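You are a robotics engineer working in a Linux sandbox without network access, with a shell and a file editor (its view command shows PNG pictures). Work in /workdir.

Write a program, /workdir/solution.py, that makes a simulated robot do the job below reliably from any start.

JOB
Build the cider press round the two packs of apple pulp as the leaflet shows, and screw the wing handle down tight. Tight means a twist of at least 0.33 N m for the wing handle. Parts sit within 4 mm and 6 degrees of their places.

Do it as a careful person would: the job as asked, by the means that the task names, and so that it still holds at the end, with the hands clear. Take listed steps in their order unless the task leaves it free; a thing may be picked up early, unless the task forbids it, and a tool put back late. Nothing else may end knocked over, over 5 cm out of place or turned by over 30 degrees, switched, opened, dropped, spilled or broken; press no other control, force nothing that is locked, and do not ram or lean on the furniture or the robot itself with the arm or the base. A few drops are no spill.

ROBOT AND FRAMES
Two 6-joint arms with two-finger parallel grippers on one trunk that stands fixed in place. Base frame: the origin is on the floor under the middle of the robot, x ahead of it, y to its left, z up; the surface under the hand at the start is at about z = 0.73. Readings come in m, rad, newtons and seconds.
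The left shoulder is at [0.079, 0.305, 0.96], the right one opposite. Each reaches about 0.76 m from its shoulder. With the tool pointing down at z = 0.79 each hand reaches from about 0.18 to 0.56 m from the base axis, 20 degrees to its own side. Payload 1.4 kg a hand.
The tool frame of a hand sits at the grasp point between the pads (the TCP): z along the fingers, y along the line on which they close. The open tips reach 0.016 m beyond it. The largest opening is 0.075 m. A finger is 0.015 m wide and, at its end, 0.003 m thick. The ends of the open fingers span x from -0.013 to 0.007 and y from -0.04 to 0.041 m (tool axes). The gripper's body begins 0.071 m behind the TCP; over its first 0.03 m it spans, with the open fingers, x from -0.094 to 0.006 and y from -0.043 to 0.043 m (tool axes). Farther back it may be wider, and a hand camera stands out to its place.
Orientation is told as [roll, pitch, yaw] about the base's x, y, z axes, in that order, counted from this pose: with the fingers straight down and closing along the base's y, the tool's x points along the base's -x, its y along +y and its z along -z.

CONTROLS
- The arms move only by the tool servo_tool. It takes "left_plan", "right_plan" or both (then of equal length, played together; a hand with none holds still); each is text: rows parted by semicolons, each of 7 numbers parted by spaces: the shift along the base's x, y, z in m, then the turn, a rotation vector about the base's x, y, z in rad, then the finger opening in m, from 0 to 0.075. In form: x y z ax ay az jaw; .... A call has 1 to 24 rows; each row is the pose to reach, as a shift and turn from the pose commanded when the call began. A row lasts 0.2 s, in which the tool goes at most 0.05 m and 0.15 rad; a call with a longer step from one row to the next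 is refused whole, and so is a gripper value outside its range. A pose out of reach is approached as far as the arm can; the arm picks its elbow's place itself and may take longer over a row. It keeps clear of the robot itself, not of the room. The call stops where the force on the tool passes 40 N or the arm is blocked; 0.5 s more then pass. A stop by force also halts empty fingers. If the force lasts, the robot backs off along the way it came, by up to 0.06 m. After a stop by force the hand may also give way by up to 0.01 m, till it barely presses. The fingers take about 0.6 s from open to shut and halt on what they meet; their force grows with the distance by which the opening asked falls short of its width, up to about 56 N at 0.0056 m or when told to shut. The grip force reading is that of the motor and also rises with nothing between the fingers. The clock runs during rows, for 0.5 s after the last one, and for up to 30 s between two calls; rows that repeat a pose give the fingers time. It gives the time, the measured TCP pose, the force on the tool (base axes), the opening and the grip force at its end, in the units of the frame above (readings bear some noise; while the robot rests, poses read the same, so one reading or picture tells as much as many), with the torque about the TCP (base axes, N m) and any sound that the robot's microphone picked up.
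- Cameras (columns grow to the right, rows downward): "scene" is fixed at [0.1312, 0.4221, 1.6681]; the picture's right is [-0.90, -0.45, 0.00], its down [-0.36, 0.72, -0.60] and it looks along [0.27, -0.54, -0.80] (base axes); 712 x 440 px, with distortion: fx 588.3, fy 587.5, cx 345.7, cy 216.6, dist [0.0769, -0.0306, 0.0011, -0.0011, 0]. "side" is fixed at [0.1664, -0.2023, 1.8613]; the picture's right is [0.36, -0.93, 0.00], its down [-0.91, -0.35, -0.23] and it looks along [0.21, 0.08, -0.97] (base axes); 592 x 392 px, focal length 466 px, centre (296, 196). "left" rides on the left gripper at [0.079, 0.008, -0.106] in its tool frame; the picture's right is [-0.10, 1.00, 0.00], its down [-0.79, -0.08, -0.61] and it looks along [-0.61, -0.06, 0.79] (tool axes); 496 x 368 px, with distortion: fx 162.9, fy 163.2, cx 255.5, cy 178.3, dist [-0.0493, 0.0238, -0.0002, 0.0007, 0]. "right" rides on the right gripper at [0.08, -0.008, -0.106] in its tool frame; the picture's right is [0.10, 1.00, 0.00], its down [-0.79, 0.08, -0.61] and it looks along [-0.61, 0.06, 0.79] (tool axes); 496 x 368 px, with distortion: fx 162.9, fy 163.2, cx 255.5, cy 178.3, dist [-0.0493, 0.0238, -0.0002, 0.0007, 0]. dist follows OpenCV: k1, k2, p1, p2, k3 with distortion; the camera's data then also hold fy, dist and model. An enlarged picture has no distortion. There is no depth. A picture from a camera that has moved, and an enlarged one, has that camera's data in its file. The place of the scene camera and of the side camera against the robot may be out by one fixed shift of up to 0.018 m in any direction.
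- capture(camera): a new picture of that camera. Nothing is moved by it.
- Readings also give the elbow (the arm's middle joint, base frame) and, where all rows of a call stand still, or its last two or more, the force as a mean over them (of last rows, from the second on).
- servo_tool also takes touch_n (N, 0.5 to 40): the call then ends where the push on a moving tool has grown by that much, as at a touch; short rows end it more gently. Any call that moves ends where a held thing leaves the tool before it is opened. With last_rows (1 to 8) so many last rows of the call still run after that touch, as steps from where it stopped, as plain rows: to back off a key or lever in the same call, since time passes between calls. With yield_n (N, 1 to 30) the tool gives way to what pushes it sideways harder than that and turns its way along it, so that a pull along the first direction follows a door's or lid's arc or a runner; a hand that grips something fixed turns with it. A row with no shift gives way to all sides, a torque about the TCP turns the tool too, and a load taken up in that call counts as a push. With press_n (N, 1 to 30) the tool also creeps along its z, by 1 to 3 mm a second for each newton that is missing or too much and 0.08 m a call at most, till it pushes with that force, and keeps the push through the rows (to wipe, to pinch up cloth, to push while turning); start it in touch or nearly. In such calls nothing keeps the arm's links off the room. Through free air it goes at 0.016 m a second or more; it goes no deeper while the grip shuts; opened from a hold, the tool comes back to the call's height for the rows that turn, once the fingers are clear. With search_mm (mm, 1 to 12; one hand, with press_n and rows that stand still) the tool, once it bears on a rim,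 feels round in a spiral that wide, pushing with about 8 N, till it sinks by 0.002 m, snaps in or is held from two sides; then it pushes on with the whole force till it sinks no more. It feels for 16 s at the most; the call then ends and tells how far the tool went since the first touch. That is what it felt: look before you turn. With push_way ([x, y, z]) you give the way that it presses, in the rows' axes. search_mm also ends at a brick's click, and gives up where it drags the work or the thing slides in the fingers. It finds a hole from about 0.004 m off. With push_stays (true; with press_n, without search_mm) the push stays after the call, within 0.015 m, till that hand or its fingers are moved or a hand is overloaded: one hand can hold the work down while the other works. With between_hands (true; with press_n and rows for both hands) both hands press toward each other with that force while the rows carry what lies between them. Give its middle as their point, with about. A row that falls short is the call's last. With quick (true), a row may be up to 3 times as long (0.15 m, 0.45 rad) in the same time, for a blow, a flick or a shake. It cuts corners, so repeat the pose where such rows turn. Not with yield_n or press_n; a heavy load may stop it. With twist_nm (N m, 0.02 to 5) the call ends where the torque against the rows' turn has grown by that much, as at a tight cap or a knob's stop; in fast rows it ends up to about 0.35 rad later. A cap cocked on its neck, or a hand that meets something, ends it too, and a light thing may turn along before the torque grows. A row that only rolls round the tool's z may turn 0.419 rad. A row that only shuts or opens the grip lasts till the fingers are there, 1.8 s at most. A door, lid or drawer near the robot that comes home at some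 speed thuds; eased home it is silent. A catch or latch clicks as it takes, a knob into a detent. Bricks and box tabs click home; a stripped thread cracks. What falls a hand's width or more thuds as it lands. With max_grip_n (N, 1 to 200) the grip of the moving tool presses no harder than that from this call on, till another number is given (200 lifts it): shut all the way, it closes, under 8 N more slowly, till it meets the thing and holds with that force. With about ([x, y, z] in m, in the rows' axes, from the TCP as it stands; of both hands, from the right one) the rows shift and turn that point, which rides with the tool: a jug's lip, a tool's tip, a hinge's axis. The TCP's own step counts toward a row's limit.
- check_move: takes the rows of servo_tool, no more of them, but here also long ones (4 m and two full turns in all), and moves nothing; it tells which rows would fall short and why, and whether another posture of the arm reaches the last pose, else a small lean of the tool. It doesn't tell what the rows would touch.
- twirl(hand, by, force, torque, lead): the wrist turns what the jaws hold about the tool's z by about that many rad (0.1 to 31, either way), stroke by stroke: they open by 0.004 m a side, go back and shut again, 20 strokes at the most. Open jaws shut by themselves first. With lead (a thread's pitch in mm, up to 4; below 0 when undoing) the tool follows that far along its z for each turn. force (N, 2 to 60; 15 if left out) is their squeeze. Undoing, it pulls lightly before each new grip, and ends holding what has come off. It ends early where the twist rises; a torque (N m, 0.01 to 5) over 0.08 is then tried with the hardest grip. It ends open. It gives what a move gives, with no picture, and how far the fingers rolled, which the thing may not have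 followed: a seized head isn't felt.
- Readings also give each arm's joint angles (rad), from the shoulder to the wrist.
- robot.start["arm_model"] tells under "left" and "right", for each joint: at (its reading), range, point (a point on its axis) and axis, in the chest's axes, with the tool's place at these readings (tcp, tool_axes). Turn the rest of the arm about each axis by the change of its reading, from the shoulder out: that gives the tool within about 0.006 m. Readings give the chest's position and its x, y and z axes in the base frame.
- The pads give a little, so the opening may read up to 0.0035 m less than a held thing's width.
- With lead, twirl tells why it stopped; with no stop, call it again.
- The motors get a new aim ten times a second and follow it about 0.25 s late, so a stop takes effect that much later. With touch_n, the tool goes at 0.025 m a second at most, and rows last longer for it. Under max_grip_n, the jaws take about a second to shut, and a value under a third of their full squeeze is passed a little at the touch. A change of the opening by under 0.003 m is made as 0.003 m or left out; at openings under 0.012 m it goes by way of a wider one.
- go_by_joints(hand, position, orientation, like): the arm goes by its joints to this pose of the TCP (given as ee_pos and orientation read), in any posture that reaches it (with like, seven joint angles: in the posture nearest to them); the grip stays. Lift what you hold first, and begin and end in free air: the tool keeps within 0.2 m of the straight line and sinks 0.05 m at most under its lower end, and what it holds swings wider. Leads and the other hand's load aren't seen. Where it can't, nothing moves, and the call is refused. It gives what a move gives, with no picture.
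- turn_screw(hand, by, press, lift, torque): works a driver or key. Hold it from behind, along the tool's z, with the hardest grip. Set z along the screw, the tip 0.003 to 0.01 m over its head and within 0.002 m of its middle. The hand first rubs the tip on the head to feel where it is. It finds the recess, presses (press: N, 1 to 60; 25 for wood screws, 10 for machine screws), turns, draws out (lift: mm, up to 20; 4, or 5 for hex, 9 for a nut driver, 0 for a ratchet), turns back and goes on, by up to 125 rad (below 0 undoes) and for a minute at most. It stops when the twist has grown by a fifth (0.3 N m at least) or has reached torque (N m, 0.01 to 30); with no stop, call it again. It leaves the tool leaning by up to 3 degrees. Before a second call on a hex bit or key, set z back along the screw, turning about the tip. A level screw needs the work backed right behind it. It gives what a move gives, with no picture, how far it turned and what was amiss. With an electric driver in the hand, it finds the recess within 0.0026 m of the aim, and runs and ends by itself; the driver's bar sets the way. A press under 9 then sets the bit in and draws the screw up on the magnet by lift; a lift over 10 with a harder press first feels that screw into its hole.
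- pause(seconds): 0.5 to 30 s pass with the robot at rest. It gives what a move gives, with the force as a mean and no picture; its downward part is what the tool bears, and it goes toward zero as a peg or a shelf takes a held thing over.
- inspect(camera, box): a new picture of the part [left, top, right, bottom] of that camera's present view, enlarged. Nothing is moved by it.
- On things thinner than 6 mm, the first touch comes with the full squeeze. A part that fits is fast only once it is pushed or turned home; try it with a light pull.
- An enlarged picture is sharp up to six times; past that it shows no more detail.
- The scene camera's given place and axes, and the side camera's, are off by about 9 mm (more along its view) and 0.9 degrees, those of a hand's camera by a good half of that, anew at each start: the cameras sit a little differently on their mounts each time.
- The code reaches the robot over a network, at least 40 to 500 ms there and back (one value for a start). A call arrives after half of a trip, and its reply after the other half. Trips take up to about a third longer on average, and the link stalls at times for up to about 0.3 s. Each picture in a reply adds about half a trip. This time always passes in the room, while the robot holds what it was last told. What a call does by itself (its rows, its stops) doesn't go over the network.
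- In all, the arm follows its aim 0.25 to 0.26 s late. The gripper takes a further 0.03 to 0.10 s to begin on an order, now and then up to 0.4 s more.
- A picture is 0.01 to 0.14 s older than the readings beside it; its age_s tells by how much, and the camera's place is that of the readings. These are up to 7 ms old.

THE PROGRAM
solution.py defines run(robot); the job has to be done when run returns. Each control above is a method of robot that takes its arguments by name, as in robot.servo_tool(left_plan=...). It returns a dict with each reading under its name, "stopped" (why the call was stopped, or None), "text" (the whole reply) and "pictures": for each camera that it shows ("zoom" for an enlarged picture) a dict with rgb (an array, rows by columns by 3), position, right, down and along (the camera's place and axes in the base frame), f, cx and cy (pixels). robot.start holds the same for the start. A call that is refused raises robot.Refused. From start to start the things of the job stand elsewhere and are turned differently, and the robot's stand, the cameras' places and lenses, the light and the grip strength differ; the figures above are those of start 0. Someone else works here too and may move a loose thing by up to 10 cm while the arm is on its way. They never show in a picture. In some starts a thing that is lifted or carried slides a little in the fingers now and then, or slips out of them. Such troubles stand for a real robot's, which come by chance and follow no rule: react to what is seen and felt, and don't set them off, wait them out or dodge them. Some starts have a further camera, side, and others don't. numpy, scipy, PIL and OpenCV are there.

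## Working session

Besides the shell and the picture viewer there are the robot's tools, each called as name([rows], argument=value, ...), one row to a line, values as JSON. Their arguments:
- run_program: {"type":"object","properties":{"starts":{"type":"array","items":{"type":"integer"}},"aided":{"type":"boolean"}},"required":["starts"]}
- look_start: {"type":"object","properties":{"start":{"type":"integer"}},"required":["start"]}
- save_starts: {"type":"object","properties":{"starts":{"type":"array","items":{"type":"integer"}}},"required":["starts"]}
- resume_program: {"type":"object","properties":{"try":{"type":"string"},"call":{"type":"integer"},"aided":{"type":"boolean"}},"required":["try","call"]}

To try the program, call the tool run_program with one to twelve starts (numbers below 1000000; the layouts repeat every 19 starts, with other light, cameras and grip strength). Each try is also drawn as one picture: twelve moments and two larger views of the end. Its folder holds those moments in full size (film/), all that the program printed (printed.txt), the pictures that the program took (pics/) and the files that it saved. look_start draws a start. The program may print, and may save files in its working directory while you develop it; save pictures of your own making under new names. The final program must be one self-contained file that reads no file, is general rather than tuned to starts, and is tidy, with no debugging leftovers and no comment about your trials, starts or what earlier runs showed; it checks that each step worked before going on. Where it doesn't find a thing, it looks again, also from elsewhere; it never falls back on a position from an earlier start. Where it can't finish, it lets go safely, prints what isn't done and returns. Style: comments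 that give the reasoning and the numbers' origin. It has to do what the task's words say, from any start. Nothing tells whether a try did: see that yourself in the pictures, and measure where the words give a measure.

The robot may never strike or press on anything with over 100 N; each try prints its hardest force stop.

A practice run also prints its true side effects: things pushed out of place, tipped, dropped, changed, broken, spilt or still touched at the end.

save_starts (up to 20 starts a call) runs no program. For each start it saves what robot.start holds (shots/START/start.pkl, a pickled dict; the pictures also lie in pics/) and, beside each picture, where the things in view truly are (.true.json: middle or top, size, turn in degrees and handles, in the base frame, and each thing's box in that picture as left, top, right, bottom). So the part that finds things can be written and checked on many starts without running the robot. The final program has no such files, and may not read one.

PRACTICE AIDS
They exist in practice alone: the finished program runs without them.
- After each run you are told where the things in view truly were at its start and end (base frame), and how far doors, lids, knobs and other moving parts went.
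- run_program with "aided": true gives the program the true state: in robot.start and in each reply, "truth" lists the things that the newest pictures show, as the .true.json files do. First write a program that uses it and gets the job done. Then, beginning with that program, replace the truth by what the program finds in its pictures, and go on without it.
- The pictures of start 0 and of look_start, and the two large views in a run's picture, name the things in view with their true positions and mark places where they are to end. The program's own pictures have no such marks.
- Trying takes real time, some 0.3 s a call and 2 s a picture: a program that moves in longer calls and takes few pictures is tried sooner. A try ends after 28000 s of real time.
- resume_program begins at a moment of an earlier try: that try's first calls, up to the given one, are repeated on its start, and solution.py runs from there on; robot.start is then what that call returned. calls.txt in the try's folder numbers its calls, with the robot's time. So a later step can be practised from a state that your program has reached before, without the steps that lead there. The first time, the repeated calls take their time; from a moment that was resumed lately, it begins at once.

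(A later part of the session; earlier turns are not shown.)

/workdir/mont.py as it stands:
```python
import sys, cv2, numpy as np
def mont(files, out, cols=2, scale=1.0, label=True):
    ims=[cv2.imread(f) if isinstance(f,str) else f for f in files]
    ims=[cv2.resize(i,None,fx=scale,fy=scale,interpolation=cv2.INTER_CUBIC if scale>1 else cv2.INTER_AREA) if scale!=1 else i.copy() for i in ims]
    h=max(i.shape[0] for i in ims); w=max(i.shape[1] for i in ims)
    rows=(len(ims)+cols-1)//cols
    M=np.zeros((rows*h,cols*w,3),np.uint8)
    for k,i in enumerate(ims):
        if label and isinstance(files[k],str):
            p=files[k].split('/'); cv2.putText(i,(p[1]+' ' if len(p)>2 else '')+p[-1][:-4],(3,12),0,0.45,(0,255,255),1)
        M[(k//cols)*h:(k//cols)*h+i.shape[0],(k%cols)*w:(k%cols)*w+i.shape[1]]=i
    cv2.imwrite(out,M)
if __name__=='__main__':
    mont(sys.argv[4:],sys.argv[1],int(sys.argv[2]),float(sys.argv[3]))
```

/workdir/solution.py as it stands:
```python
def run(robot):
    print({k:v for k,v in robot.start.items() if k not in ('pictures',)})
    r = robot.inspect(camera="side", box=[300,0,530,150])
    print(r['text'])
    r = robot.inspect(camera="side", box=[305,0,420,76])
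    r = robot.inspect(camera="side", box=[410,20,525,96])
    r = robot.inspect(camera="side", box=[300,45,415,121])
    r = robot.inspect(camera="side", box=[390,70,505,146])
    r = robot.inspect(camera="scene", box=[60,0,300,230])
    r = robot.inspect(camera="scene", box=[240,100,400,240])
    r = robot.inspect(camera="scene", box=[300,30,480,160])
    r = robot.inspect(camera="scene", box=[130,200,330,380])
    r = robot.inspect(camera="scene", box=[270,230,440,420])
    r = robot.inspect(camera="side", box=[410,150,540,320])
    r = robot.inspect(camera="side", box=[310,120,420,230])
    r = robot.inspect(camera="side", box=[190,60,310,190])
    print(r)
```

View /tmp/a.png

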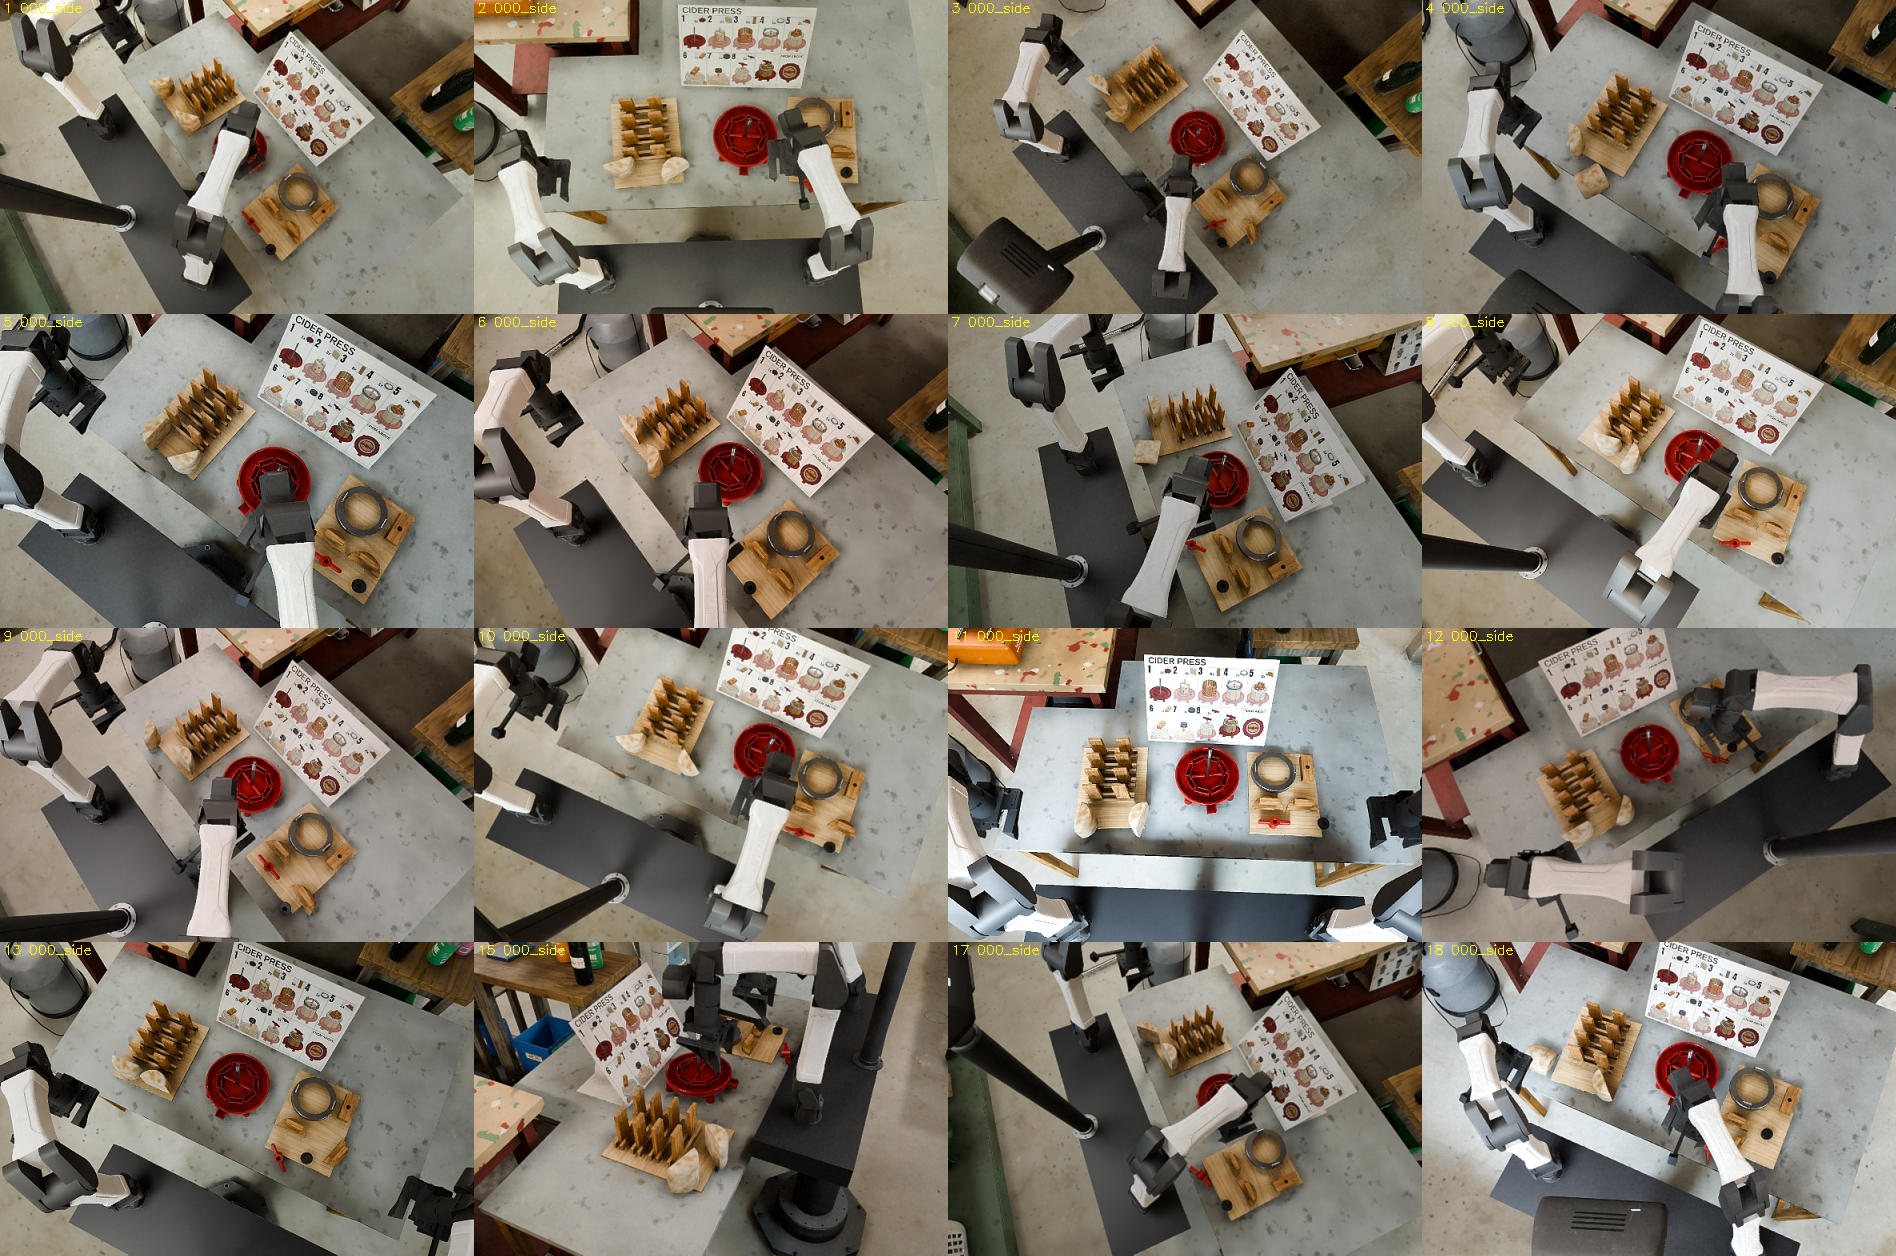

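View /tmp/b.png

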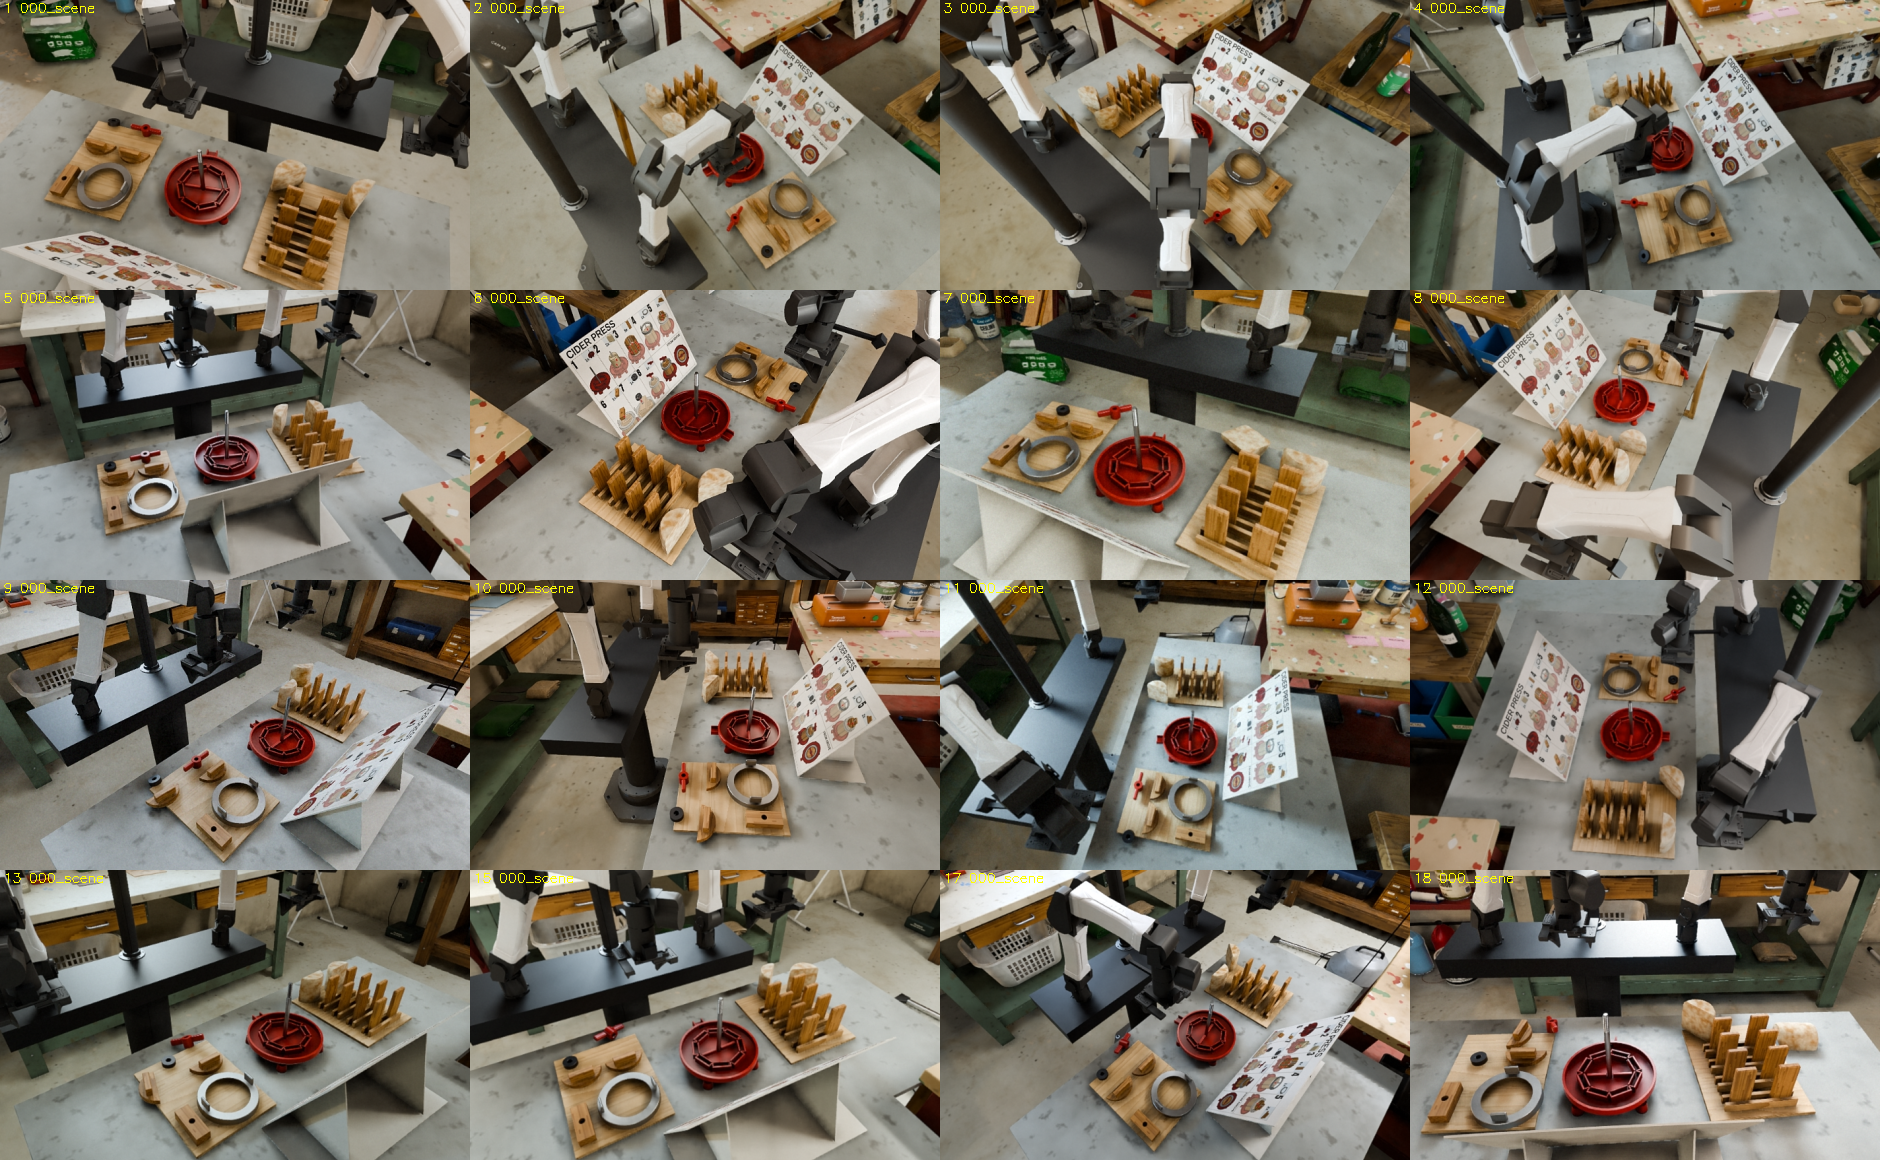

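```bash
mkdir -p /workdir/src; cd /workdir; cat > /tmp/k.py <<'EOF'
import pickle,numpy as np
from scipy.spatial.transform import Rotation as R
np.set_printoptions(precision=4,suppress=True,linewidth=150)
for s in (0,5,11,15):
  st=pickle.load(open(f'shots/{s}/start.pkl','rb'))
  for h in('left','right'):
    m=st['arm_model'][h]
    q0=np.array(m['at']);P=np.array(m['point']);A=np.array(m['axis'])
    tcp=np.array(m['tcp']);Rt=np.array(m['tool_axes']).T
    qz=np.array([0,0,0,np.pi/2,np.pi/2,np.pi/2,0])
    T=np.eye(4);Pz=[];Az=[]
    for i in range(7):
        Pz.append(T[:3,:3]@P[i]+T[:3,3]);Az.append(T[:3,:3]@A[i])
        if i==2: continue
        M=np.eye(4);M[:3,:3]=R.from_rotvec(A[i]/np.linalg.norm(A[i])*(qz[i]-q0[i])).as_matrix();M[:3,3]=P[i]-M[:3,:3]@P[i]
        T=T@M
    if s==0: print(np.c_[np.array(Pz),np.array(Az)])
    print(s,h,T[:3,:3]@tcp+T[:3,3],(T[:3,:3]@Rt).ravel(), np.array(st[h+'_ee_pos'])-st['chest position']-tcp)
    c=st['pictures'][h];Rr=R.from_euler('xyz',st[h+'_orientation']).as_matrix()@np.diag([-1,1,-1])
    print('   cam',Rr.T@(c['position']-np.array(st[h+'_ee_pos'])),Rr.T@c['right'],Rr.T@c['along'],c['f'],c['cx'],c['cy'],c.get('dist'),c['rgb'].shape)
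for s in range(19):
  st=pickle.load(open(f'shots/{s}/start.pkl','rb'))
  print(s,[(k,np.round(c['position'],2).tolist(),c['f'],c['rgb'].shape[:2],'dist' in c) for k,c in st['pictures'].items() if k in('scene','side')],st['pictures']['left']['f'],st['pictures']['left']['rgb'].shape)
EOF
python3 /tmp/k.py; python3 -c "
import cv2,scipy,numpy;print(cv2.__version__,scipy.__version__,numpy.__version__)"; pip list 2>/dev/null; which gcc g++ cc
```

```text
[[ 0.06    0.3    -0.0409  0.      0.     -1.    ]
 [ 0.08    0.3    -0.      0.      1.      0.    ]
 [ 0.08    0.3    -0.      0.      0.      0.    ]
 [ 0.08    0.3     0.264   0.      1.     -0.    ]
 [ 0.325   0.3     0.324   0.      1.     -0.    ]
 [ 0.3645  0.2999  0.25    1.     -0.     -0.0001]
 [ 0.325   0.3     0.2147  0.0001  0.0001  1.    ]]
0 left [0.2811 0.2999 0.0837] [-1.      0.     -0.0001 -0.      1.     -0.0001 -0.     -0.0001 -1.    ] [ 0.      0.     -0.0001]
   cam [ 0.0785  0.0073 -0.106 ] [-0.0968  0.9953 -0.0003] [-0.6085 -0.0588  0.7915] 162.9 255.5 178.3 [-0.0493  0.0238 -0.0002  0.0007  0.    ] (368, 496, 3)
[[ 0.06   -0.3    -0.0409  0.      0.      1.    ]
 [ 0.08   -0.3    -0.      0.0001  1.      0.    ]
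 [ 0.08   -0.3    -0.      0.      0.      0.    ]
 [ 0.08   -0.3     0.264   0.0001  1.      0.    ]
 [ 0.325  -0.3     0.324   0.0001  1.     -0.    ]
 [ 0.3645 -0.3001  0.25   -1.      0.0001  0.    ]
 [ 0.325  -0.3     0.2147  0.      0.0001 -1.    ]]
0 right [ 0.281  -0.3     0.0838] [-1.      0.0001  0.      0.0001  1.      0.0001 -0.      0.     -1.    ] [-0.0002  0.      0.0001]
   cam [ 0.0796 -0.0086 -0.1059] [ 0.0989  0.9951 -0.0004] [-0.6094  0.0609  0.7906] 162.9 255.5 178.3 [-0.0493  0.0238 -0.0002  0.0007  0.    ] (368, 496, 3)
5 left [0.281  0.3    0.0837] [-1.      0.0001  0.      0.0001  1.      0.0001 -0.      0.0001 -1.    ] [ 0.     -0.0001  0.    ]
   cam [ 0.0793  0.0069 -0.1061] [-0.0971  0.9953  0.0019] [-0.6094 -0.061   0.7906] 162.9 255.5 178.3 [-0.0493  0.0238 -0.0002  0.0007  0.    ] (368, 496, 3)
5 right [ 0.281  -0.3001  0.0837] [-1.     -0.      0.0001  0.      1.     -0.     -0.0001 -0.     -1.    ] [-0.0003 -0.0003 -0.0002]
   cam [ 0.0799 -0.008  -0.106 ] [0.0977 0.9952 0.0001] [-0.6086  0.0598  0.7913] 162.9 255.5 178.3 [-0.0493  0.0238 -0.0002  0.0007  0.    ] (368, 496, 3)
11 left [0.281  0.3    0.0837] [-1.     -0.      0.     -0.      1.      0.     -0.0001  0.     -1.    ] [ 0.0002 -0.0003 -0.0001]
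   cam [ 0.0788  0.0085 -0.1061] [-0.0982  0.9951  0.001 ] [-0.6079 -0.0607  0.7916] 162.9 255.5 178.3 [-0.0493  0.0238 -0.0002  0.0007  0.    ] (368, 496, 3)
11 right [ 0.281  -0.3     0.0837] [-1.     -0.0001 -0.0002 -0.0001  1.     -0.0001  0.0002 -0.0001 -1.    ] [-0.0002 -0.0001 -0.0003]
   cam [ 0.0789 -0.0081 -0.1063] [0.0956 0.9954 0.0009] [-0.6084  0.0578  0.7915] 162.9 255.5 178.3 [-0.0493  0.0238 -0.0002  0.0007  0.    ] (368, 496, 3)
15 left [0.281  0.3    0.0838] [-1.      0.0001  0.0001  0.0001  1.     -0.0001 -0.0001 -0.0001 -1.    ] [-0.0001  0.      0.    ]
   cam [ 0.0799  0.0083 -0.1059] [-0.096   0.9954  0.0003] [-0.6065 -0.0588  0.7928] 162.9 255.5 178.3 [-0.0493  0.0238 -0.0002  0.0007  0.    ] (368, 496, 3)
15 right [ 0.281  -0.3     0.0837] [-1.     -0.0001  0.     -0.0001  1.     -0.     -0.     -0.     -1.    ] [-0.0002 -0.0001 -0.0002]
   cam [ 0.0791 -0.007  -0.1064] [0.097  0.9953 0.0004] [-0.6071  0.0588  0.7925] 162.9 255.5 178.3 [-0.0493  0.0238 -0.0002  0.0007  0.    ] (368, 496, 3)
0 [('scene', [0.13, 0.42, 1.67], 588.3, (440, 712), True), ('side', [0.17, -0.2, 1.86], 465.9, (392, 592), False)] 162.9 (368, 496, 3)
1 [('scene', [0.88, 0.24, 1.64], 541.5, (440, 712), True), ('side', [0.21, -0.28, 1.77], 335.1, (392, 592), False)] 162.9 (368, 496, 3)
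2 [('scene', [-0.02, -0.66, 1.95], 571.8, (440, 712), True), ('side', [0.1, -0.01, 2.16], 538.5, (392, 592), False)] 162.9 (368, 496, 3)
3 [('scene', [-0.03, -0.37, 1.67], 423.7, (440, 712), True), ('side', [0.31, -0.08, 2.2], 461.2, (392, 592), False)] 162.9 (368, 496, 3)
4 [('scene', [0.29, -0.45, 1.64], 363.2, (440, 712), True), ('side', [0.1, -0.1, 2.12], 538.5, (392, 592), False)] 162.9 (368, 496, 3)
5 [('scene', [1.39, -0.33, 1.6], 591.3, (440, 712), True), ('side', [0.23, -0.05, 1.8], 445.8, (392, 592), False)] 162.9 (368, 496, 3)
6 [('scene', [0.17, 0.75, 1.55], 496.1, (440, 712), True), ('side', [0.24, -0.07, 1.75], 389.9, (392, 592), False)] 162.9 (368, 496, 3)
7 [('scene', [0.98, 0.5, 1.41], 565.8, (440, 712), True), ('side', [0.23, -0.16, 1.71], 360.7, (392, 592), False)] 162.9 (368, 496, 3)
8 [('scene', [0.15, 0.46, 1.64], 445.4, (440, 712), True), ('side', [0.12, -0.32, 1.82], 405.1, (392, 592), False)] 162.9 (368, 496, 3)
9 [('scene', [0.87, -0.5, 1.43], 434.2, (440, 712), True), ('side', [0.23, -0.17, 1.79], 380.3, (392, 592), False)] 162.9 (368, 496, 3)
10 [('scene', [0.45, -0.96, 1.42], 407.8, (440, 712), True), ('side', [0.21, -0.21, 1.86], 405.3, (392, 592), False)] 162.9 (368, 496, 3)
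11 [('scene', [0.57, -0.56, 1.62], 388.2, (440, 712), True), ('side', [0.06, 0.01, 1.77], 417.8, (392, 592), False)] 162.9 (368, 496, 3)
12 [('scene', [0.35, 0.9, 1.91], 591.3, (440, 712), True), ('side', [0.1, 0.32, 1.76], 366.0, (392, 592), False)] 162.9 (368, 496, 3)
13 [('scene', [1.04, -0.41, 1.41], 539.1, (440, 712), True), ('side', [0.2, 0.04, 1.85], 415.5, (392, 592), False)] 162.9 (368, 496, 3)
14 [('scene', [0.28, -0.74, 1.37], 413.2, (440, 712), True), ('side', [0.12, -0.16, 1.76], 394.9, (392, 592), False)] 162.9 (368, 496, 3)
15 [('scene', [0.97, -0.15, 1.44], 498.0, (440, 712), True), ('side', [-0.02, 1.13, 1.64], 538.5, (392, 592), False)] 162.9 (368, 496, 3)
16 [('scene', [-0.11, -0.29, 1.68], 536.0, (440, 712), True), ('side', [0.03, 0.22, 2.2], 538.5, (392, 592), False)] 162.9 (368, 496, 3)
17 [('scene', [0.73, -0.51, 1.59], 393.2, (440, 712), True), ('side', [0.18, -0.35, 1.77], 337.9, (392, 592), False)] 162.9 (368, 496, 3)
18 [('scene', [1.17, 0.11, 1.45], 591.3, (440, 712), True), ('side', [0.04, -0.06, 2.13], 538.5, (392, 592), False)] 162.9 (368, 496, 3)
4.12.0 1.16.1 2.3.5which: no gcc in (/usr/local/sbin:/usr/local/bin:/usr/sbin:/usr/bin:/sbin:/bin)
which: no g++ in (/usr/local/sbin:/usr/local/bin:/usr/sbin:/usr/bin:/sbin:/bin)
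which: no cc in (/usr/local/sbin:/usr/local/bin:/usr/sbin:/usr/bin:/sbin:/bin)
```

save_starts(starts=[19,20,21,22,23,24,25,26,38,57,1000,1001,1002,1003,50000,50001,50002,999990,999991,999992])

```text
shots/19: start.pkl, pics/000_scene.true.json, pics/000_right.true.json, pics/000_left.true.json, pics/000_side.true.json
shots/20: start.pkl, pics/000_scene.true.json, pics/000_right.true.json, pics/000_left.true.json, pics/000_side.true.json
shots/21: start.pkl, pics/000_scene.true.json, pics/000_right.true.json, pics/000_left.true.json, pics/000_side.true.json
shots/22: start.pkl, pics/000_scene.true.json, pics/000_right.true.json, pics/000_left.true.json, pics/000_side.true.json
shots/23: start.pkl, pics/000_scene.true.json, pics/000_right.true.json, pics/000_left.true.json, pics/000_side.true.json
shots/24: start.pkl, pics/000_scene.true.json, pics/000_right.true.json, pics/000_left.true.json, pics/000_side.true.json
shots/25: start.pkl, pics/000_scene.true.json, pics/000_right.true.json, pics/000_left.true.json, pics/000_side.true.json
shots/26: start.pkl, pics/000_scene.true.json, pics/000_right.true.json, pics/000_left.true.json, pics/000_side.true.json
shots/38: start.pkl, pics/000_scene.true.json, pics/000_right.true.json, pics/000_left.true.json, pics/000_side.true.json
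shots/57: start.pkl, pics/000_scene.true.json, pics/000_right.true.json, pics/000_left.true.json, pics/000_side.true.json
shots/1000: start.pkl, pics/000_scene.true.json, pics/000_right.true.json, pics/000_left.true.json, pics/000_side.true.json
shots/1001: start.pkl, pics/000_scene.true.json, pics/000_right.true.json, pics/000_left.true.json, pics/000_side.true.json
shots/1002: start.pkl, pics/000_scene.true.json, pics/000_right.true.json, pics/000_left.true.json, pics/000_side.true.json
shots/1003: start.pkl, pics/000_scene.true.json, pics/000_right.true.json, pics/000_left.true.json, pics/000_side.true.json
shots/50000: start.pkl, pics/000_scene.true.json, pics/000_right.true.json, pics/000_left.true.json, pics/000_side.true.json
shots/50001: start.pkl, pics/000_scene.true.json, pics/000_right.true.json, pics/000_left.true.json, pics/000_side.true.json
shots/50002: start.pkl, pics/000_scene.true.json, pics/000_right.true.json, pics/000_left.true.json, pics/000_side.true.json
shots/999990: start.pkl, pics/000_scene.true.json, pics/000_right.true.json, pics/000_left.true.json, pics/000_side.true.json
shots/999991: start.pkl, pics/000_scene.true.json, pics/000_right.true.json, pics/000_left.true.json, pics/000_side.true.json
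shots/999992: start.pkl, pics/000_scene.true.json, pics/000_right.true.json, pics/000_left.true.json, pics/000_side.true.json
```

```bash
cd /workdir
cat > /tmp/k.py <<'EOF'
import pickle,numpy as np,json,glob
for s in [0,19,38,57,1,20,2,21,3,22,4,23,5,24,6,25,7,26,1000,1001,1002,1003,50000,50001,50002,999990,999991,999992]:
  st=pickle.load(open(f'shots/{s}/start.pkl','rb'))
  d={}
  for f in glob.glob(f'shots/{s}/pics/*.true.json'):
      for t in json.load(open(f))['things']: d[(t['name'],tuple(t['centre']))]=t
  print(s,s%19,[(k,np.round(c['position'],2).tolist(),c['f']) for k,c in st['pictures'].items() if k in('scene','side')],st['pictures']['left']['f'],[(t['name'][:5],t['centre'],t['yaw'],t['tilt']) for k,t in d.items() if k[0][:4] in('pres','pack')], {k[0] for k in d}-{'press pan','oak stave','pack of apple pulp','half round plate','basket hoop','bridge block','thrust collar'})
EOF
python3 /tmp/k.py
```

```text
0 0 [('scene', [0.13, 0.42, 1.67], 588.3), ('side', [0.17, -0.2, 1.86], 465.9)] 162.9 [('press', [0.519, -0.228, 0.838], -84.0, 0), ('pack ', [0.314, 0.134, 0.751], 141.0, 90), ('pack ', [0.309, -0.078, 0.75], 132.0, 90)] set()
19 0 [('scene', [1.08, 0.06, 1.58], 591.3), ('side', [0.19, -0.23, 1.86], 429.0)] 162.9 [('press', [0.519, -0.228, 0.838], -84.0, 0), ('pack ', [0.314, 0.134, 0.751], 141.0, 90), ('pack ', [0.309, -0.078, 0.75], 132.0, 90)] set()
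38 0 [('scene', [0.04, 0.3, 1.71], 480.5), ('side', [0.19, -0.43, 1.82], 356.4)] 162.9 [('press', [0.519, -0.228, 0.838], -84.0, 0), ('pack ', [0.314, 0.134, 0.751], 141.0, 90), ('pack ', [0.309, -0.078, 0.75], 132.0, 90)] set()
57 0 [('scene', [0.26, -0.92, 1.46], 387.8), ('side', [0.19, -0.14, 1.87], 456.3)] 162.9 [('press', [0.519, -0.228, 0.838], -84.0, 0), ('pack ', [0.314, 0.134, 0.751], 141.0, 90), ('pack ', [0.309, -0.078, 0.75], 132.0, 90)] set()
1 1 [('scene', [0.88, 0.24, 1.64], 541.5), ('side', [0.21, -0.28, 1.77], 335.1)] 162.9 [('press', [0.422, -0.007, 0.838], -80.0, 0), ('pack ', [0.327, 0.394, 0.786], 158.0, 0), ('pack ', [0.324, 0.204, 0.786], 127.0, 0)] set()
20 1 [('scene', [1.09, 0.04, 1.46], 588.4), ('side', [-0.01, -0.79, 1.08], 536.0)] 162.9 [('press', [0.422, -0.007, 0.838], -80.0, 0), ('pack ', [0.327, 0.394, 0.786], 158.0, 0), ('pack ', [0.324, 0.204, 0.786], 127.0, 0)] set()
2 2 [('scene', [-0.02, -0.66, 1.95], 571.8), ('side', [0.1, -0.01, 2.16], 538.5)] 162.9 [('press', [0.496, -0.132, 0.838], -95.0, 0), ('pack ', [0.403, 0.276, 0.786], 105.0, 0), ('pack ', [0.406, 0.107, 0.786], -60.0, 0)] set()
21 2 [('scene', [0.66, -0.62, 1.61], 372.3), ('side', [0.1, -0.24, 2.14], 535.1)] 162.9 [('press', [0.496, -0.132, 0.838], -95.0, 0), ('pack ', [0.403, 0.276, 0.786], 105.0, 0), ('pack ', [0.406, 0.107, 0.786], -60.0, 0)] set()
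3 3 [('scene', [-0.03, -0.37, 1.67], 423.7), ('side', [0.31, -0.08, 2.2], 461.2)] 162.9 [('press', [0.466, 0.043, 0.838], -83.0, 0), ('pack ', [0.331, 0.447, 0.786], -71.0, 0), ('pack ', [0.308, 0.303, 0.786], 163.0, 0)] set()
22 3 [('scene', [0.45, 0.85, 1.39], 478.9), ('side', [0.18, -0.08, 1.84], 452.2)] 162.9 [('press', [0.466, 0.043, 0.838], -83.0, 0), ('pack ', [0.331, 0.447, 0.786], -71.0, 0), ('pack ', [0.308, 0.303, 0.786], 163.0, 0)] set()
4 4 [('scene', [0.29, -0.45, 1.64], 363.2), ('side', [0.1, -0.1, 2.12], 538.5)] 162.9 [('press', [0.524, 0.025, 0.838], -83.0, 0), ('pack ', [0.38, 0.398, 0.786], -140.0, 0), ('pack ', [0.297, 0.293, 0.75], -117.0, 90)] set()
23 4 [('scene', [0.09, -0.93, 1.6], 587.0), ('side', [0.25, -0.02, 1.8], 386.5)] 162.9 [('press', [0.524, 0.025, 0.838], -83.0, 0), ('pack ', [0.38, 0.398, 0.786], -140.0, 0), ('pack ', [0.297, 0.293, 0.75], -117.0, 90)] set()
5 5 [('scene', [1.39, -0.33, 1.6], 591.3), ('side', [0.23, -0.05, 1.8], 445.8)] 162.9 [('press', [0.461, -0.006, 0.838], -102.0, 0), ('pack ', [0.386, 0.372, 0.786], -4.0, 0), ('pack ', [0.363, 0.231, 0.786], 140.0, 0)] set()
24 5 [('scene', [1.06, -0.23, 1.48], 492.1), ('side', [0.25, -0.19, 1.78], 324.6)] 162.9 [('press', [0.461, -0.006, 0.838], -102.0, 0), ('pack ', [0.386, 0.372, 0.786], -4.0, 0), ('pack ', [0.363, 0.231, 0.786], 140.0, 0)] set()
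6 6 [('scene', [0.17, 0.75, 1.55], 496.1), ('side', [0.24, -0.07, 1.75], 389.9)] 162.9 [('press', [0.535, 0.204, 0.838], -91.0, 0), ('pack ', [0.385, 0.539, 0.786], -88.0, 0), ('pack ', [0.369, 0.384, 0.786], -123.0, 0)] set()
25 6 [('scene', [0.21, 0.71, 1.59], 429.1), ('side', [0.57, 0.51, 2.1], 507.6)] 162.9 [('press', [0.535, 0.204, 0.838], -91.0, 0), ('pack ', [0.385, 0.539, 0.786], -88.0, 0), ('pack ', [0.369, 0.384, 0.786], -123.0, 0)] set()
7 7 [('scene', [0.98, 0.5, 1.41], 565.8), ('side', [0.23, -0.16, 1.71], 360.7)] 162.9 [('press', [0.461, 0.147, 0.838], -83.0, 0), ('pack ', [0.352, 0.488, 0.786], -93.0, 0), ('pack ', [0.269, 0.338, 0.751], 152.0, 90)] set()
26 7 [('scene', [0.94, 0.21, 1.56], 557.3), ('side', [0.05, -0.17, 2.05], 538.5)] 162.9 [('press', [0.461, 0.147, 0.838], -83.0, 0), ('pack ', [0.352, 0.488, 0.786], -93.0, 0), ('pack ', [0.269, 0.338, 0.751], 152.0, 90)] set()
1000 12 [('scene', [1.04, 0.49, 1.38], 584.7), ('side', [0.21, 0.08, 1.8], 538.5)] 162.9 [('press', [0.443, 0.144, 0.838], -90.0, 0), ('pack ', [0.321, 0.492, 0.786], 88.0, 0), ('pack ', [0.305, 0.322, 0.786], 134.0, 0)] set()
1001 13 [('scene', [0.05, 0.85, 1.92], 591.3), ('side', [0.4, -0.21, 2.11], 475.7)] 162.9 [('press', [0.502, 0.196, 0.838], -92.0, 0), ('pack ', [0.392, 0.55, 0.786], 93.0, 0), ('pack ', [0.406, 0.435, 0.786], -89.0, 0)] set()
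1002 14 [('scene', [0.3, -0.69, 1.45], 390.5), ('side', [0.35, 0.17, 1.82], 312.0)] 162.9 [('press', [0.474, 0.018, 0.838], -86.0, 0), ('pack ', [0.368, 0.392, 0.786], -51.0, 0), ('pack ', [0.359, 0.22, 0.786], -146.0, 0)] set()
1003 15 [('scene', [1.3, -0.1, 1.62], 591.3), ('side', [0.03, 0.13, 1.77], 471.9)] 162.9 [('press', [0.427, 0.149, 0.838], -89.0, 0), ('pack ', [0.289, 0.541, 0.786], 72.0, 0), ('pack ', [0.253, 0.424, 0.786], 137.0, 0)] set()
50000 11 [('scene', [-0.14, -0.59, 1.87], 591.3), ('side', [0.21, -0.11, 1.8], 390.8)] 162.9 [('press', [0.532, -0.026, 0.838], -82.0, 0), ('pack ', [0.367, 0.344, 0.786], 176.0, 0), ('pack ', [0.38, 0.192, 0.786], -15.0, 0)] set()
50001 12 [('scene', [0.96, 0.43, 1.52], 541.5), ('side', [0.21, -0.09, 1.77], 405.2)] 162.9 [('press', [0.443, 0.144, 0.838], -90.0, 0), ('pack ', [0.321, 0.492, 0.786], 88.0, 0), ('pack ', [0.305, 0.322, 0.786], 134.0, 0)] set()
50002 13 [('scene', [0.11, 1.02, 1.8], 591.3), ('side', [0.07, -0.16, 2.08], 538.5)] 162.9 [('press', [0.502, 0.196, 0.838], -92.0, 0), ('pack ', [0.392, 0.55, 0.786], 93.0, 0), ('pack ', [0.406, 0.435, 0.786], -89.0, 0)] set()
999990 1 [('scene', [1.07, -0.03, 1.48], 574.4), ('side', [0.18, -0.13, 1.8], 435.1)] 162.9 [('press', [0.422, -0.007, 0.838], -80.0, 0), ('pack ', [0.327, 0.394, 0.786], 158.0, 0), ('pack ', [0.324, 0.204, 0.786], 127.0, 0)] set()
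999991 2 [('scene', [0.78, -0.72, 1.95], 515.2), ('side', [0.11, -0.27, 2.14], 519.9)] 162.9 [('press', [0.496, -0.132, 0.838], -95.0, 0), ('pack ', [0.403, 0.276, 0.786], 105.0, 0), ('pack ', [0.406, 0.107, 0.786], -60.0, 0)] set()
999992 3 [('scene', [-0.08, -0.55, 1.97], 577.2), ('side', [0.29, -0.06, 1.85], 324.4)] 162.9 [('press', [0.466, 0.043, 0.838], -83.0, 0), ('pack ', [0.331, 0.447, 0.786], -71.0, 0), ('pack ', [0.308, 0.303, 0.786], 163.0, 0)] set()
```

```bash
cd /workdir; cat > src/a_geom.py <<'EOF'
import math
import time

import cv2
import numpy as np
from scipy.spatial.transform import Rotation

UP = np.array([0.0, 0.0, 1.0])
TOOL_DOWN = np.diag([-1.0, 1.0, -1.0])    # tool axes at roll = pitch = yaw = 0
DEG = math.pi / 180


def rot(v):
    """Rotation matrix of a rotation vector."""
    return cv2.Rodrigues(np.asarray(v, float).reshape(3, 1))[0]


def rotvec(R):
    return Rotation.from_matrix(R).as_rotvec()


def rx(a):
    return rot([a, 0, 0])


def ry(a):
    return rot([0, a, 0])


def rz(a):
    return rot([0, 0, a])


def pose(R=None, p=(0, 0, 0)):
    T = np.eye(4)
    if R is not None:
        T[:3, :3] = R
    T[:3, 3] = p
    return T


def inv(T):
    return pose(T[:3, :3].T, -T[:3, :3].T @ T[:3, 3])


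def apply(T, pts):
    return np.asarray(pts, float) @ T[:3, :3].T + T[:3, 3]


def shifted(T, d):
    return pose(T[:3, :3], T[:3, 3] + np.asarray(d, float))


def turned(T, v, about):
    """T turned by the rotation vector v (outer axes) about the point `about`."""
    R = rot(v)
    return pose(R @ T[:3, :3], R @ (T[:3, 3] - about) + about)


def blend(A, B, s):
    v = rotvec(B[:3, :3] @ A[:3, :3].T)
    return pose(rot(v * s) @ A[:3, :3], A[:3, 3] + s * (B[:3, 3] - A[:3, 3]))


def gap(A, B):
    """Shift and turn (outer axes) that lead from pose A to pose B."""
    return B[:3, 3] - A[:3, 3], rotvec(B[:3, :3] @ A[:3, :3].T)


def unit(v):
    v = np.asarray(v, float)
    return v / (np.linalg.norm(v) + 1e-12)


def norm(v):
    return float(np.linalg.norm(v))


def wrap(a, period=2 * math.pi):
    return (a + period / 2) % period - period / 2


def yaw_of(T):
    return math.atan2(T[1, 0] - T[0, 1], T[0, 0] + T[1, 1])


def tilt_of(T):
    return math.acos(min(1.0, max(-1.0, T[2, 2])))
EOF
cat > src/b_kin.py <<'EOF'


# ---------------------------------------------------------------- kinematics
# Link lengths from robot.start["arm_model"], turned back to the posture with an
# upright upper arm and the tool straight down. Joint angles are counted from
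# that posture and have the same sense on both arms: swivel, shoulder, elbow,
# wrist pitch, wrist yaw, roll.
SWIVEL_X, SWIVEL_Y, SHOULDER_OUT, SHOULDER_Z = 0.06, 0.3, 0.02, 0.96
UPPER, FORE, FORE_UP = 0.264, 0.245, 0.06
WRIST, TOOL_LEN, TOOL_OFF = 0.074, 0.1663, 0.044
FORE_LEN, FORE_ANGLE = math.hypot(FORE, FORE_UP), math.atan2(FORE_UP, FORE)
Q_LOW = np.array([-2.58, -1.535, -1.32, -3.106, -1.535, -2.059])
Q_HIGH = np.array([2.58, 2.059, 1.483, -0.035, 1.535, 2.059])
SIDE = {"left": 1, "right": -1}


def joints_of(hand, reading):
    s, h = SIDE[hand], math.pi / 2
    a = reading
    return np.array([-s * a[0], a[1], a[3] - h, a[4] - h, s * (a[5] - h), s * a[6]])


def chain(hand, q):
    """Tool pose, and a point on and the direction of each joint's axis."""
    p = np.array([SWIVEL_X, SIDE[hand] * SWIVEL_Y, SHOULDER_Z])
    R = np.eye(3)
    points, axes = [], []
    links = ((2, (SHOULDER_OUT, 0, 0)), (1, (0, 0, UPPER)), (1, (FORE, 0, FORE_UP)),
             (1, (0, 0, -WRIST)), (0, (0, 0, 0)), (2, (-TOOL_OFF, 0, -TOOL_LEN)))
    for angle, (k, link) in zip(q, links):
        points.append(p)
        axes.append(R[:, k])
        R = R @ rot(np.eye(3)[k] * angle)
        p = p + R @ link
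    return pose(R @ TOOL_DOWN, p), np.array(points), np.array(axes)


def fk(hand, q):
    return chain(hand, q)[0]


def ik(hand, T):
    """Joint angles (elbow up) for tool poses T[..., 4, 4], and the reserve of each.

    The reserve is the smallest distance to a joint's limit or to the stretched
    elbow, in rad; it is negative for a pose out of reach.
    """
    x, z, p = T[..., :3, 0], T[..., :3, 2], T[..., :3, 3]
    w = p - TOOL_OFF * x - TOOL_LEN * z
    dx, dy = w[..., 0] - SWIVEL_X, w[..., 1] - SIDE[hand] * SWIVEL_Y
    swivel = np.arctan2(dy, dx)
    c, s = np.cos(swivel), np.sin(swivel)
    zu, zv = c * z[..., 0] + s * z[..., 1], c * z[..., 1] - s * z[..., 0]
    pitch = np.arctan2(-zu, -z[..., 2])
    yaw = np.arcsin(np.clip(zv, -1, 1))
    u = np.hypot(dx, dy) - SHOULDER_OUT + WRIST * np.sin(pitch)
    h = w[..., 2] - SHOULDER_Z + WRIST * np.cos(pitch)
    span = np.hypot(u, h)
    bend = np.arccos(np.clip((span ** 2 - UPPER ** 2 - FORE_LEN ** 2) / (2 * UPPER * FORE_LEN), -1, 1))
    shoulder = np.arctan2(u, h) - np.arctan2(FORE_LEN * np.sin(bend), UPPER + FORE_LEN * np.cos(bend))
    elbow = bend - (math.pi / 2 - FORE_ANGLE)
    xu, xv = c * x[..., 0] + s * x[..., 1], c * x[..., 1] - s * x[..., 0]
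    ahead = np.cos(pitch) * xu - np.sin(pitch) * x[..., 2]
    above = np.sin(pitch) * xu + np.cos(pitch) * x[..., 2]
    roll = np.arctan2(-(np.cos(yaw) * xv + np.sin(yaw) * above), -ahead)
    q = np.stack([swivel, shoulder, elbow, pitch - shoulder - elbow, yaw, roll], -1)
    reserve = np.minimum(q - Q_LOW, Q_HIGH - q).min(-1)
    reserve = np.minimum(reserve, bend - 0.25 - 10 * np.maximum(span - UPPER - FORE_LEN, 0))
    return q, reserve
EOF
cat > /tmp/k.py <<'EOF'
exec(open('src/a_geom.py').read()+open('src/b_kin.py').read())
import pickle
np.set_printoptions(precision=4,suppress=True,linewidth=150)
for s in (0,5,11,6):
  st=pickle.load(open(f'shots/{s}/start.pkl','rb'))
  for h in('left','right'):
    q=joints_of(h,st[h+'_joint angles']);T=fk(h,q)
    Rr=Rotation.from_euler('xyz',st[h+'_orientation']).as_matrix()@TOOL_DOWN
    print(h,gap(T,pose(Rr,st[h+'_ee_pos'])),ik(h,T)[0]-q,ik(h,T)[1])
rng=np.random.default_rng(0)
for i in range(5):
    q=rng.uniform(Q_LOW*.6,Q_HIGH*.6);q[1]=abs(q[1]);print(ik('left',fk('left',q))[0]-q)
EOF
python3 /tmp/k.py
```

```text
left (array([ 0.    ,  0.0002, -0.0003]), array([ 0.    , -0.0009, -0.    ])) [-0. -0.  0. -0. -0.  0.] 0.2437963267948973
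right (array([-0.0001, -0.0002,  0.0003]), array([-0.0015, -0.0003, -0.001 ])) [ 0. -0.  0. -0. -0. -0.] 0.2497963267948973
left (array([ 0.0004, -0.0004, -0.0001]), array([-0.0003, -0.0002, -0.002 ])) [ 0. -0.  0.  0.  0. -0.] 0.14779632679489638
right (array([-0.0001, -0.0004, -0.    ]), array([-0.0012, -0.0004, -0.0009])) [ 0. -0.  0. -0. -0. -0.] 0.027796326794897047
left (array([-0.    ,  0.    , -0.0001]), array([ 0.0011, -0.0001, -0.0001])) [-0. -0.  0. -0.  0.  0.] 0.0907963267948968
right (array([-0.0004, -0.0003, -0.0003]), array([ 0.0001,  0.0008, -0.    ])) [ 0.  0. -0. -0.  0. -0.] 0.17079632679489673
left (array([ 0.    , -0.    , -0.0001]), array([ 0.001 ,  0.0008, -0.0001])) [-0. -0.  0.  0.  0.  0.] 0.2567963267948964
right (array([ 0.0003,  0.0002, -0.0002]), array([ 0.0011, -0.0003, -0.001 ])) [-0. -0.  0. -0.  0.  0.] 0.07979632679489693
[ 0. -0.  0. -0.  0.  0.]
[-0.  0.  0.  0. -0.  0.]
[-0.  0.  0. -0.  0.  0.]
[-0.  0.  0. -0.  0. -0.]
[-0. -0.  0.  0. -0.  0.]
```

```bash
cd /workdir; mkdir -p exp; cat > exp/base.py <<'EOF'


import pickle, os
np.set_printoptions(precision=4,suppress=True,linewidth=170)
class Dev:
    def __init__(s, robot):
        s.r=robot; s.log=[]; s.last=dict(robot.start); s.jaw={'left':0.075,'right':0.075}
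        s.off={'left':np.zeros(3),'right':np.zeros(3)}
        s.pics=[]
    def call(s,name,**k):
        t=time.time()
        r=getattr(s.r,name)(**k)
        if 'time_s' in r: s.last.update(r)
        s.log.append((name,k,{a:b for a,b in r.items() if a!='pictures'},list(r.get('pictures',{})),time.time()-t))
        return r
    def T(s,h):
        return pose(Rotation.from_euler('xyz',s.last[h+'_orientation']).as_matrix()@TOOL_DOWN,s.last[h+'_ee_pos'])
    def q(s,h): return joints_of(h,s.last[h+'_joint angles'])
    def rows(s,h,rows,**k):
        plan='; '.join(' '.join('%.5f'%v for v in r) for r in rows)
        return s.call('servo_tool',**{h+'_plan':plan},**k)
    def step(s,h,d,w=(0,0,0),jaw=None,v=0.03,hold=0,**k):
        if jaw is not None: s.jaw[h]=jaw
        d=np.array(d,float);w=np.array(w,float)
        n=max(1,int(np.ceil(max(norm(d)/v,norm(w)/0.12))))
        if n+hold>24:
            s.step(h,d/2,w/2,v=v,**k); return s.step(h,d/2,w/2,v=v,hold=hold,**k)
        return s.rows(h,[list(d*min(1,(i+1)/n))+list(w*min(1,(i+1)/n))+[s.jaw[h]] for i in range(n+hold)],**k)
    def go(s,h,T,it=1,**k):
        for i in range(it):
            d,w=gap(s.T(h),T); r=s.step(h,d,w,**k)
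            if r['stopped']: print('STOP',r['stopped']); break
        return r
    def shot(s,cam,box=None,tag=''):
        r=s.call('capture',camera=cam) if box is None else s.call('inspect',camera=cam,box=[int(round(b)) for b in box])
        p=dict(list(r['pictures'].values())[0]); p.update(cam=cam,box=box,tag=tag,T={h:s.T(h) for h in SIDE},q={h:s.q(h) for h in SIDE},gap={h:s.last[h+'_finger_gap'] for h in SIDE},truth=r.get('truth'))
        p['png']=cv2.imencode('.png',p['rgb'])[1]
        s.pics.append({k:v for k,v in p.items() if k!='rgb'})
        return p
    def save(s):
        pickle.dump((s.log,s.pics),open('log.pkl','wb'))
def tool(p,az=0,pitch=0,roll=0):
    return pose(rz(az)@ry(-pitch)@rz(roll)@TOOL_DOWN,p)
def things(st,name): return [t for t in st['truth'] if name in t['name']]
def proj(c,P):
    d=np.asarray(P,float)-c['position']; x,y,z=d@c['right'],d@c['down'],d@c['along']; x,y=x/z,y/z
    k=c.get('dist',[0]*5); r2=x*x+y*y; g=1+k[0]*r2+k[1]*r2*r2
    return np.stack([c['cx']+c['f']*x*g,c['cy']+c['f']*y*g],-1)
def boxat(c,P,rad):
    u=proj(c,P); h,w=c['rgb'].shape[:2]; r=rad*c['f']/((np.asarray(P)-c['position'])@c['along'])
    return [max(0,u[0]-r*w/h),max(0,u[1]-r),min(w,u[0]+r*w/h),min(h,u[1]+r)]
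EOF
cat > exp/e1.py <<'EOF'
def run(robot):
    D=Dev(robot)
    print(os.getcwd(),os.listdir('.'),os.cpu_count(),os.path.exists('/workdir/src'))
    try:
        h='right'
        T0=D.T(h)
        r=D.step(h,[0,0,0.04]); print(r['text'],list(r.get('pictures',{})),gap(T0,D.T(h)))
        tgt=tool([0.50,-0.3,1.0],0,30*DEG)
        for i in range(6):
            D.go(h,tgt); d,w=gap(tgt,D.T(h)); print('go',d*1000,w/DEG,D.last[h+'_wrist_force'],D.last['time_s'])
        T0=D.T(h); D.call('pause',seconds=2); print('pause',gap(T0,D.T(h)))
        for ax in range(3):
            T0=D.T(h); c=0
            for st in [2,2,2,2,-2,-2,-2,-2,-2,-2,-2,-2,2,2,2,2]:
                d=np.zeros(3); d[ax]=st/1000; c+=st
                D.step(h,d); d,w=gap(T0,D.T(h)); print('ax',ax,c,np.round(d*1000,1),np.round(w/DEG,2),D.last[h+'_wrist_force'],D.last[h+'_wrist_torque'])
        for ax in range(3):
            T0=D.T(h); c=0
            for st in [1,1,1,-1,-1,-1,-1,-1,-1,1,1,1]:
                d=np.zeros(3); d[ax]=st*DEG; c+=st
                D.step(h,[0,0,0],d); d,w=gap(T0,D.T(h)); print('rot',ax,c,np.round(d*1000,1),np.round(w/DEG,2))
        print([(l[0],round(l[4],2),l[3]) for l in D.log[:12]])
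        D.go(h,tool([0.25,-0.55,1.05],-50*DEG,20*DEG))
        for cam in('scene','side'):
            c=robot.start['pictures'][cam]
            for t in robot.start['truth']:
                if 'stave' in t['name']: continue
                D.shot(cam,boxat(c,t['centre'],0.13 if 'pan' in t['name'] else 0.085),t['name'])
        print([(l[0],round(l[4],2),l[3]) for l in D.log[-12:]])
    finally:
        D.save()
EOF
cat src/a_geom.py src/b_kin.py exp/base.py exp/e1.py > solution.py
```

```text
(no output)
```

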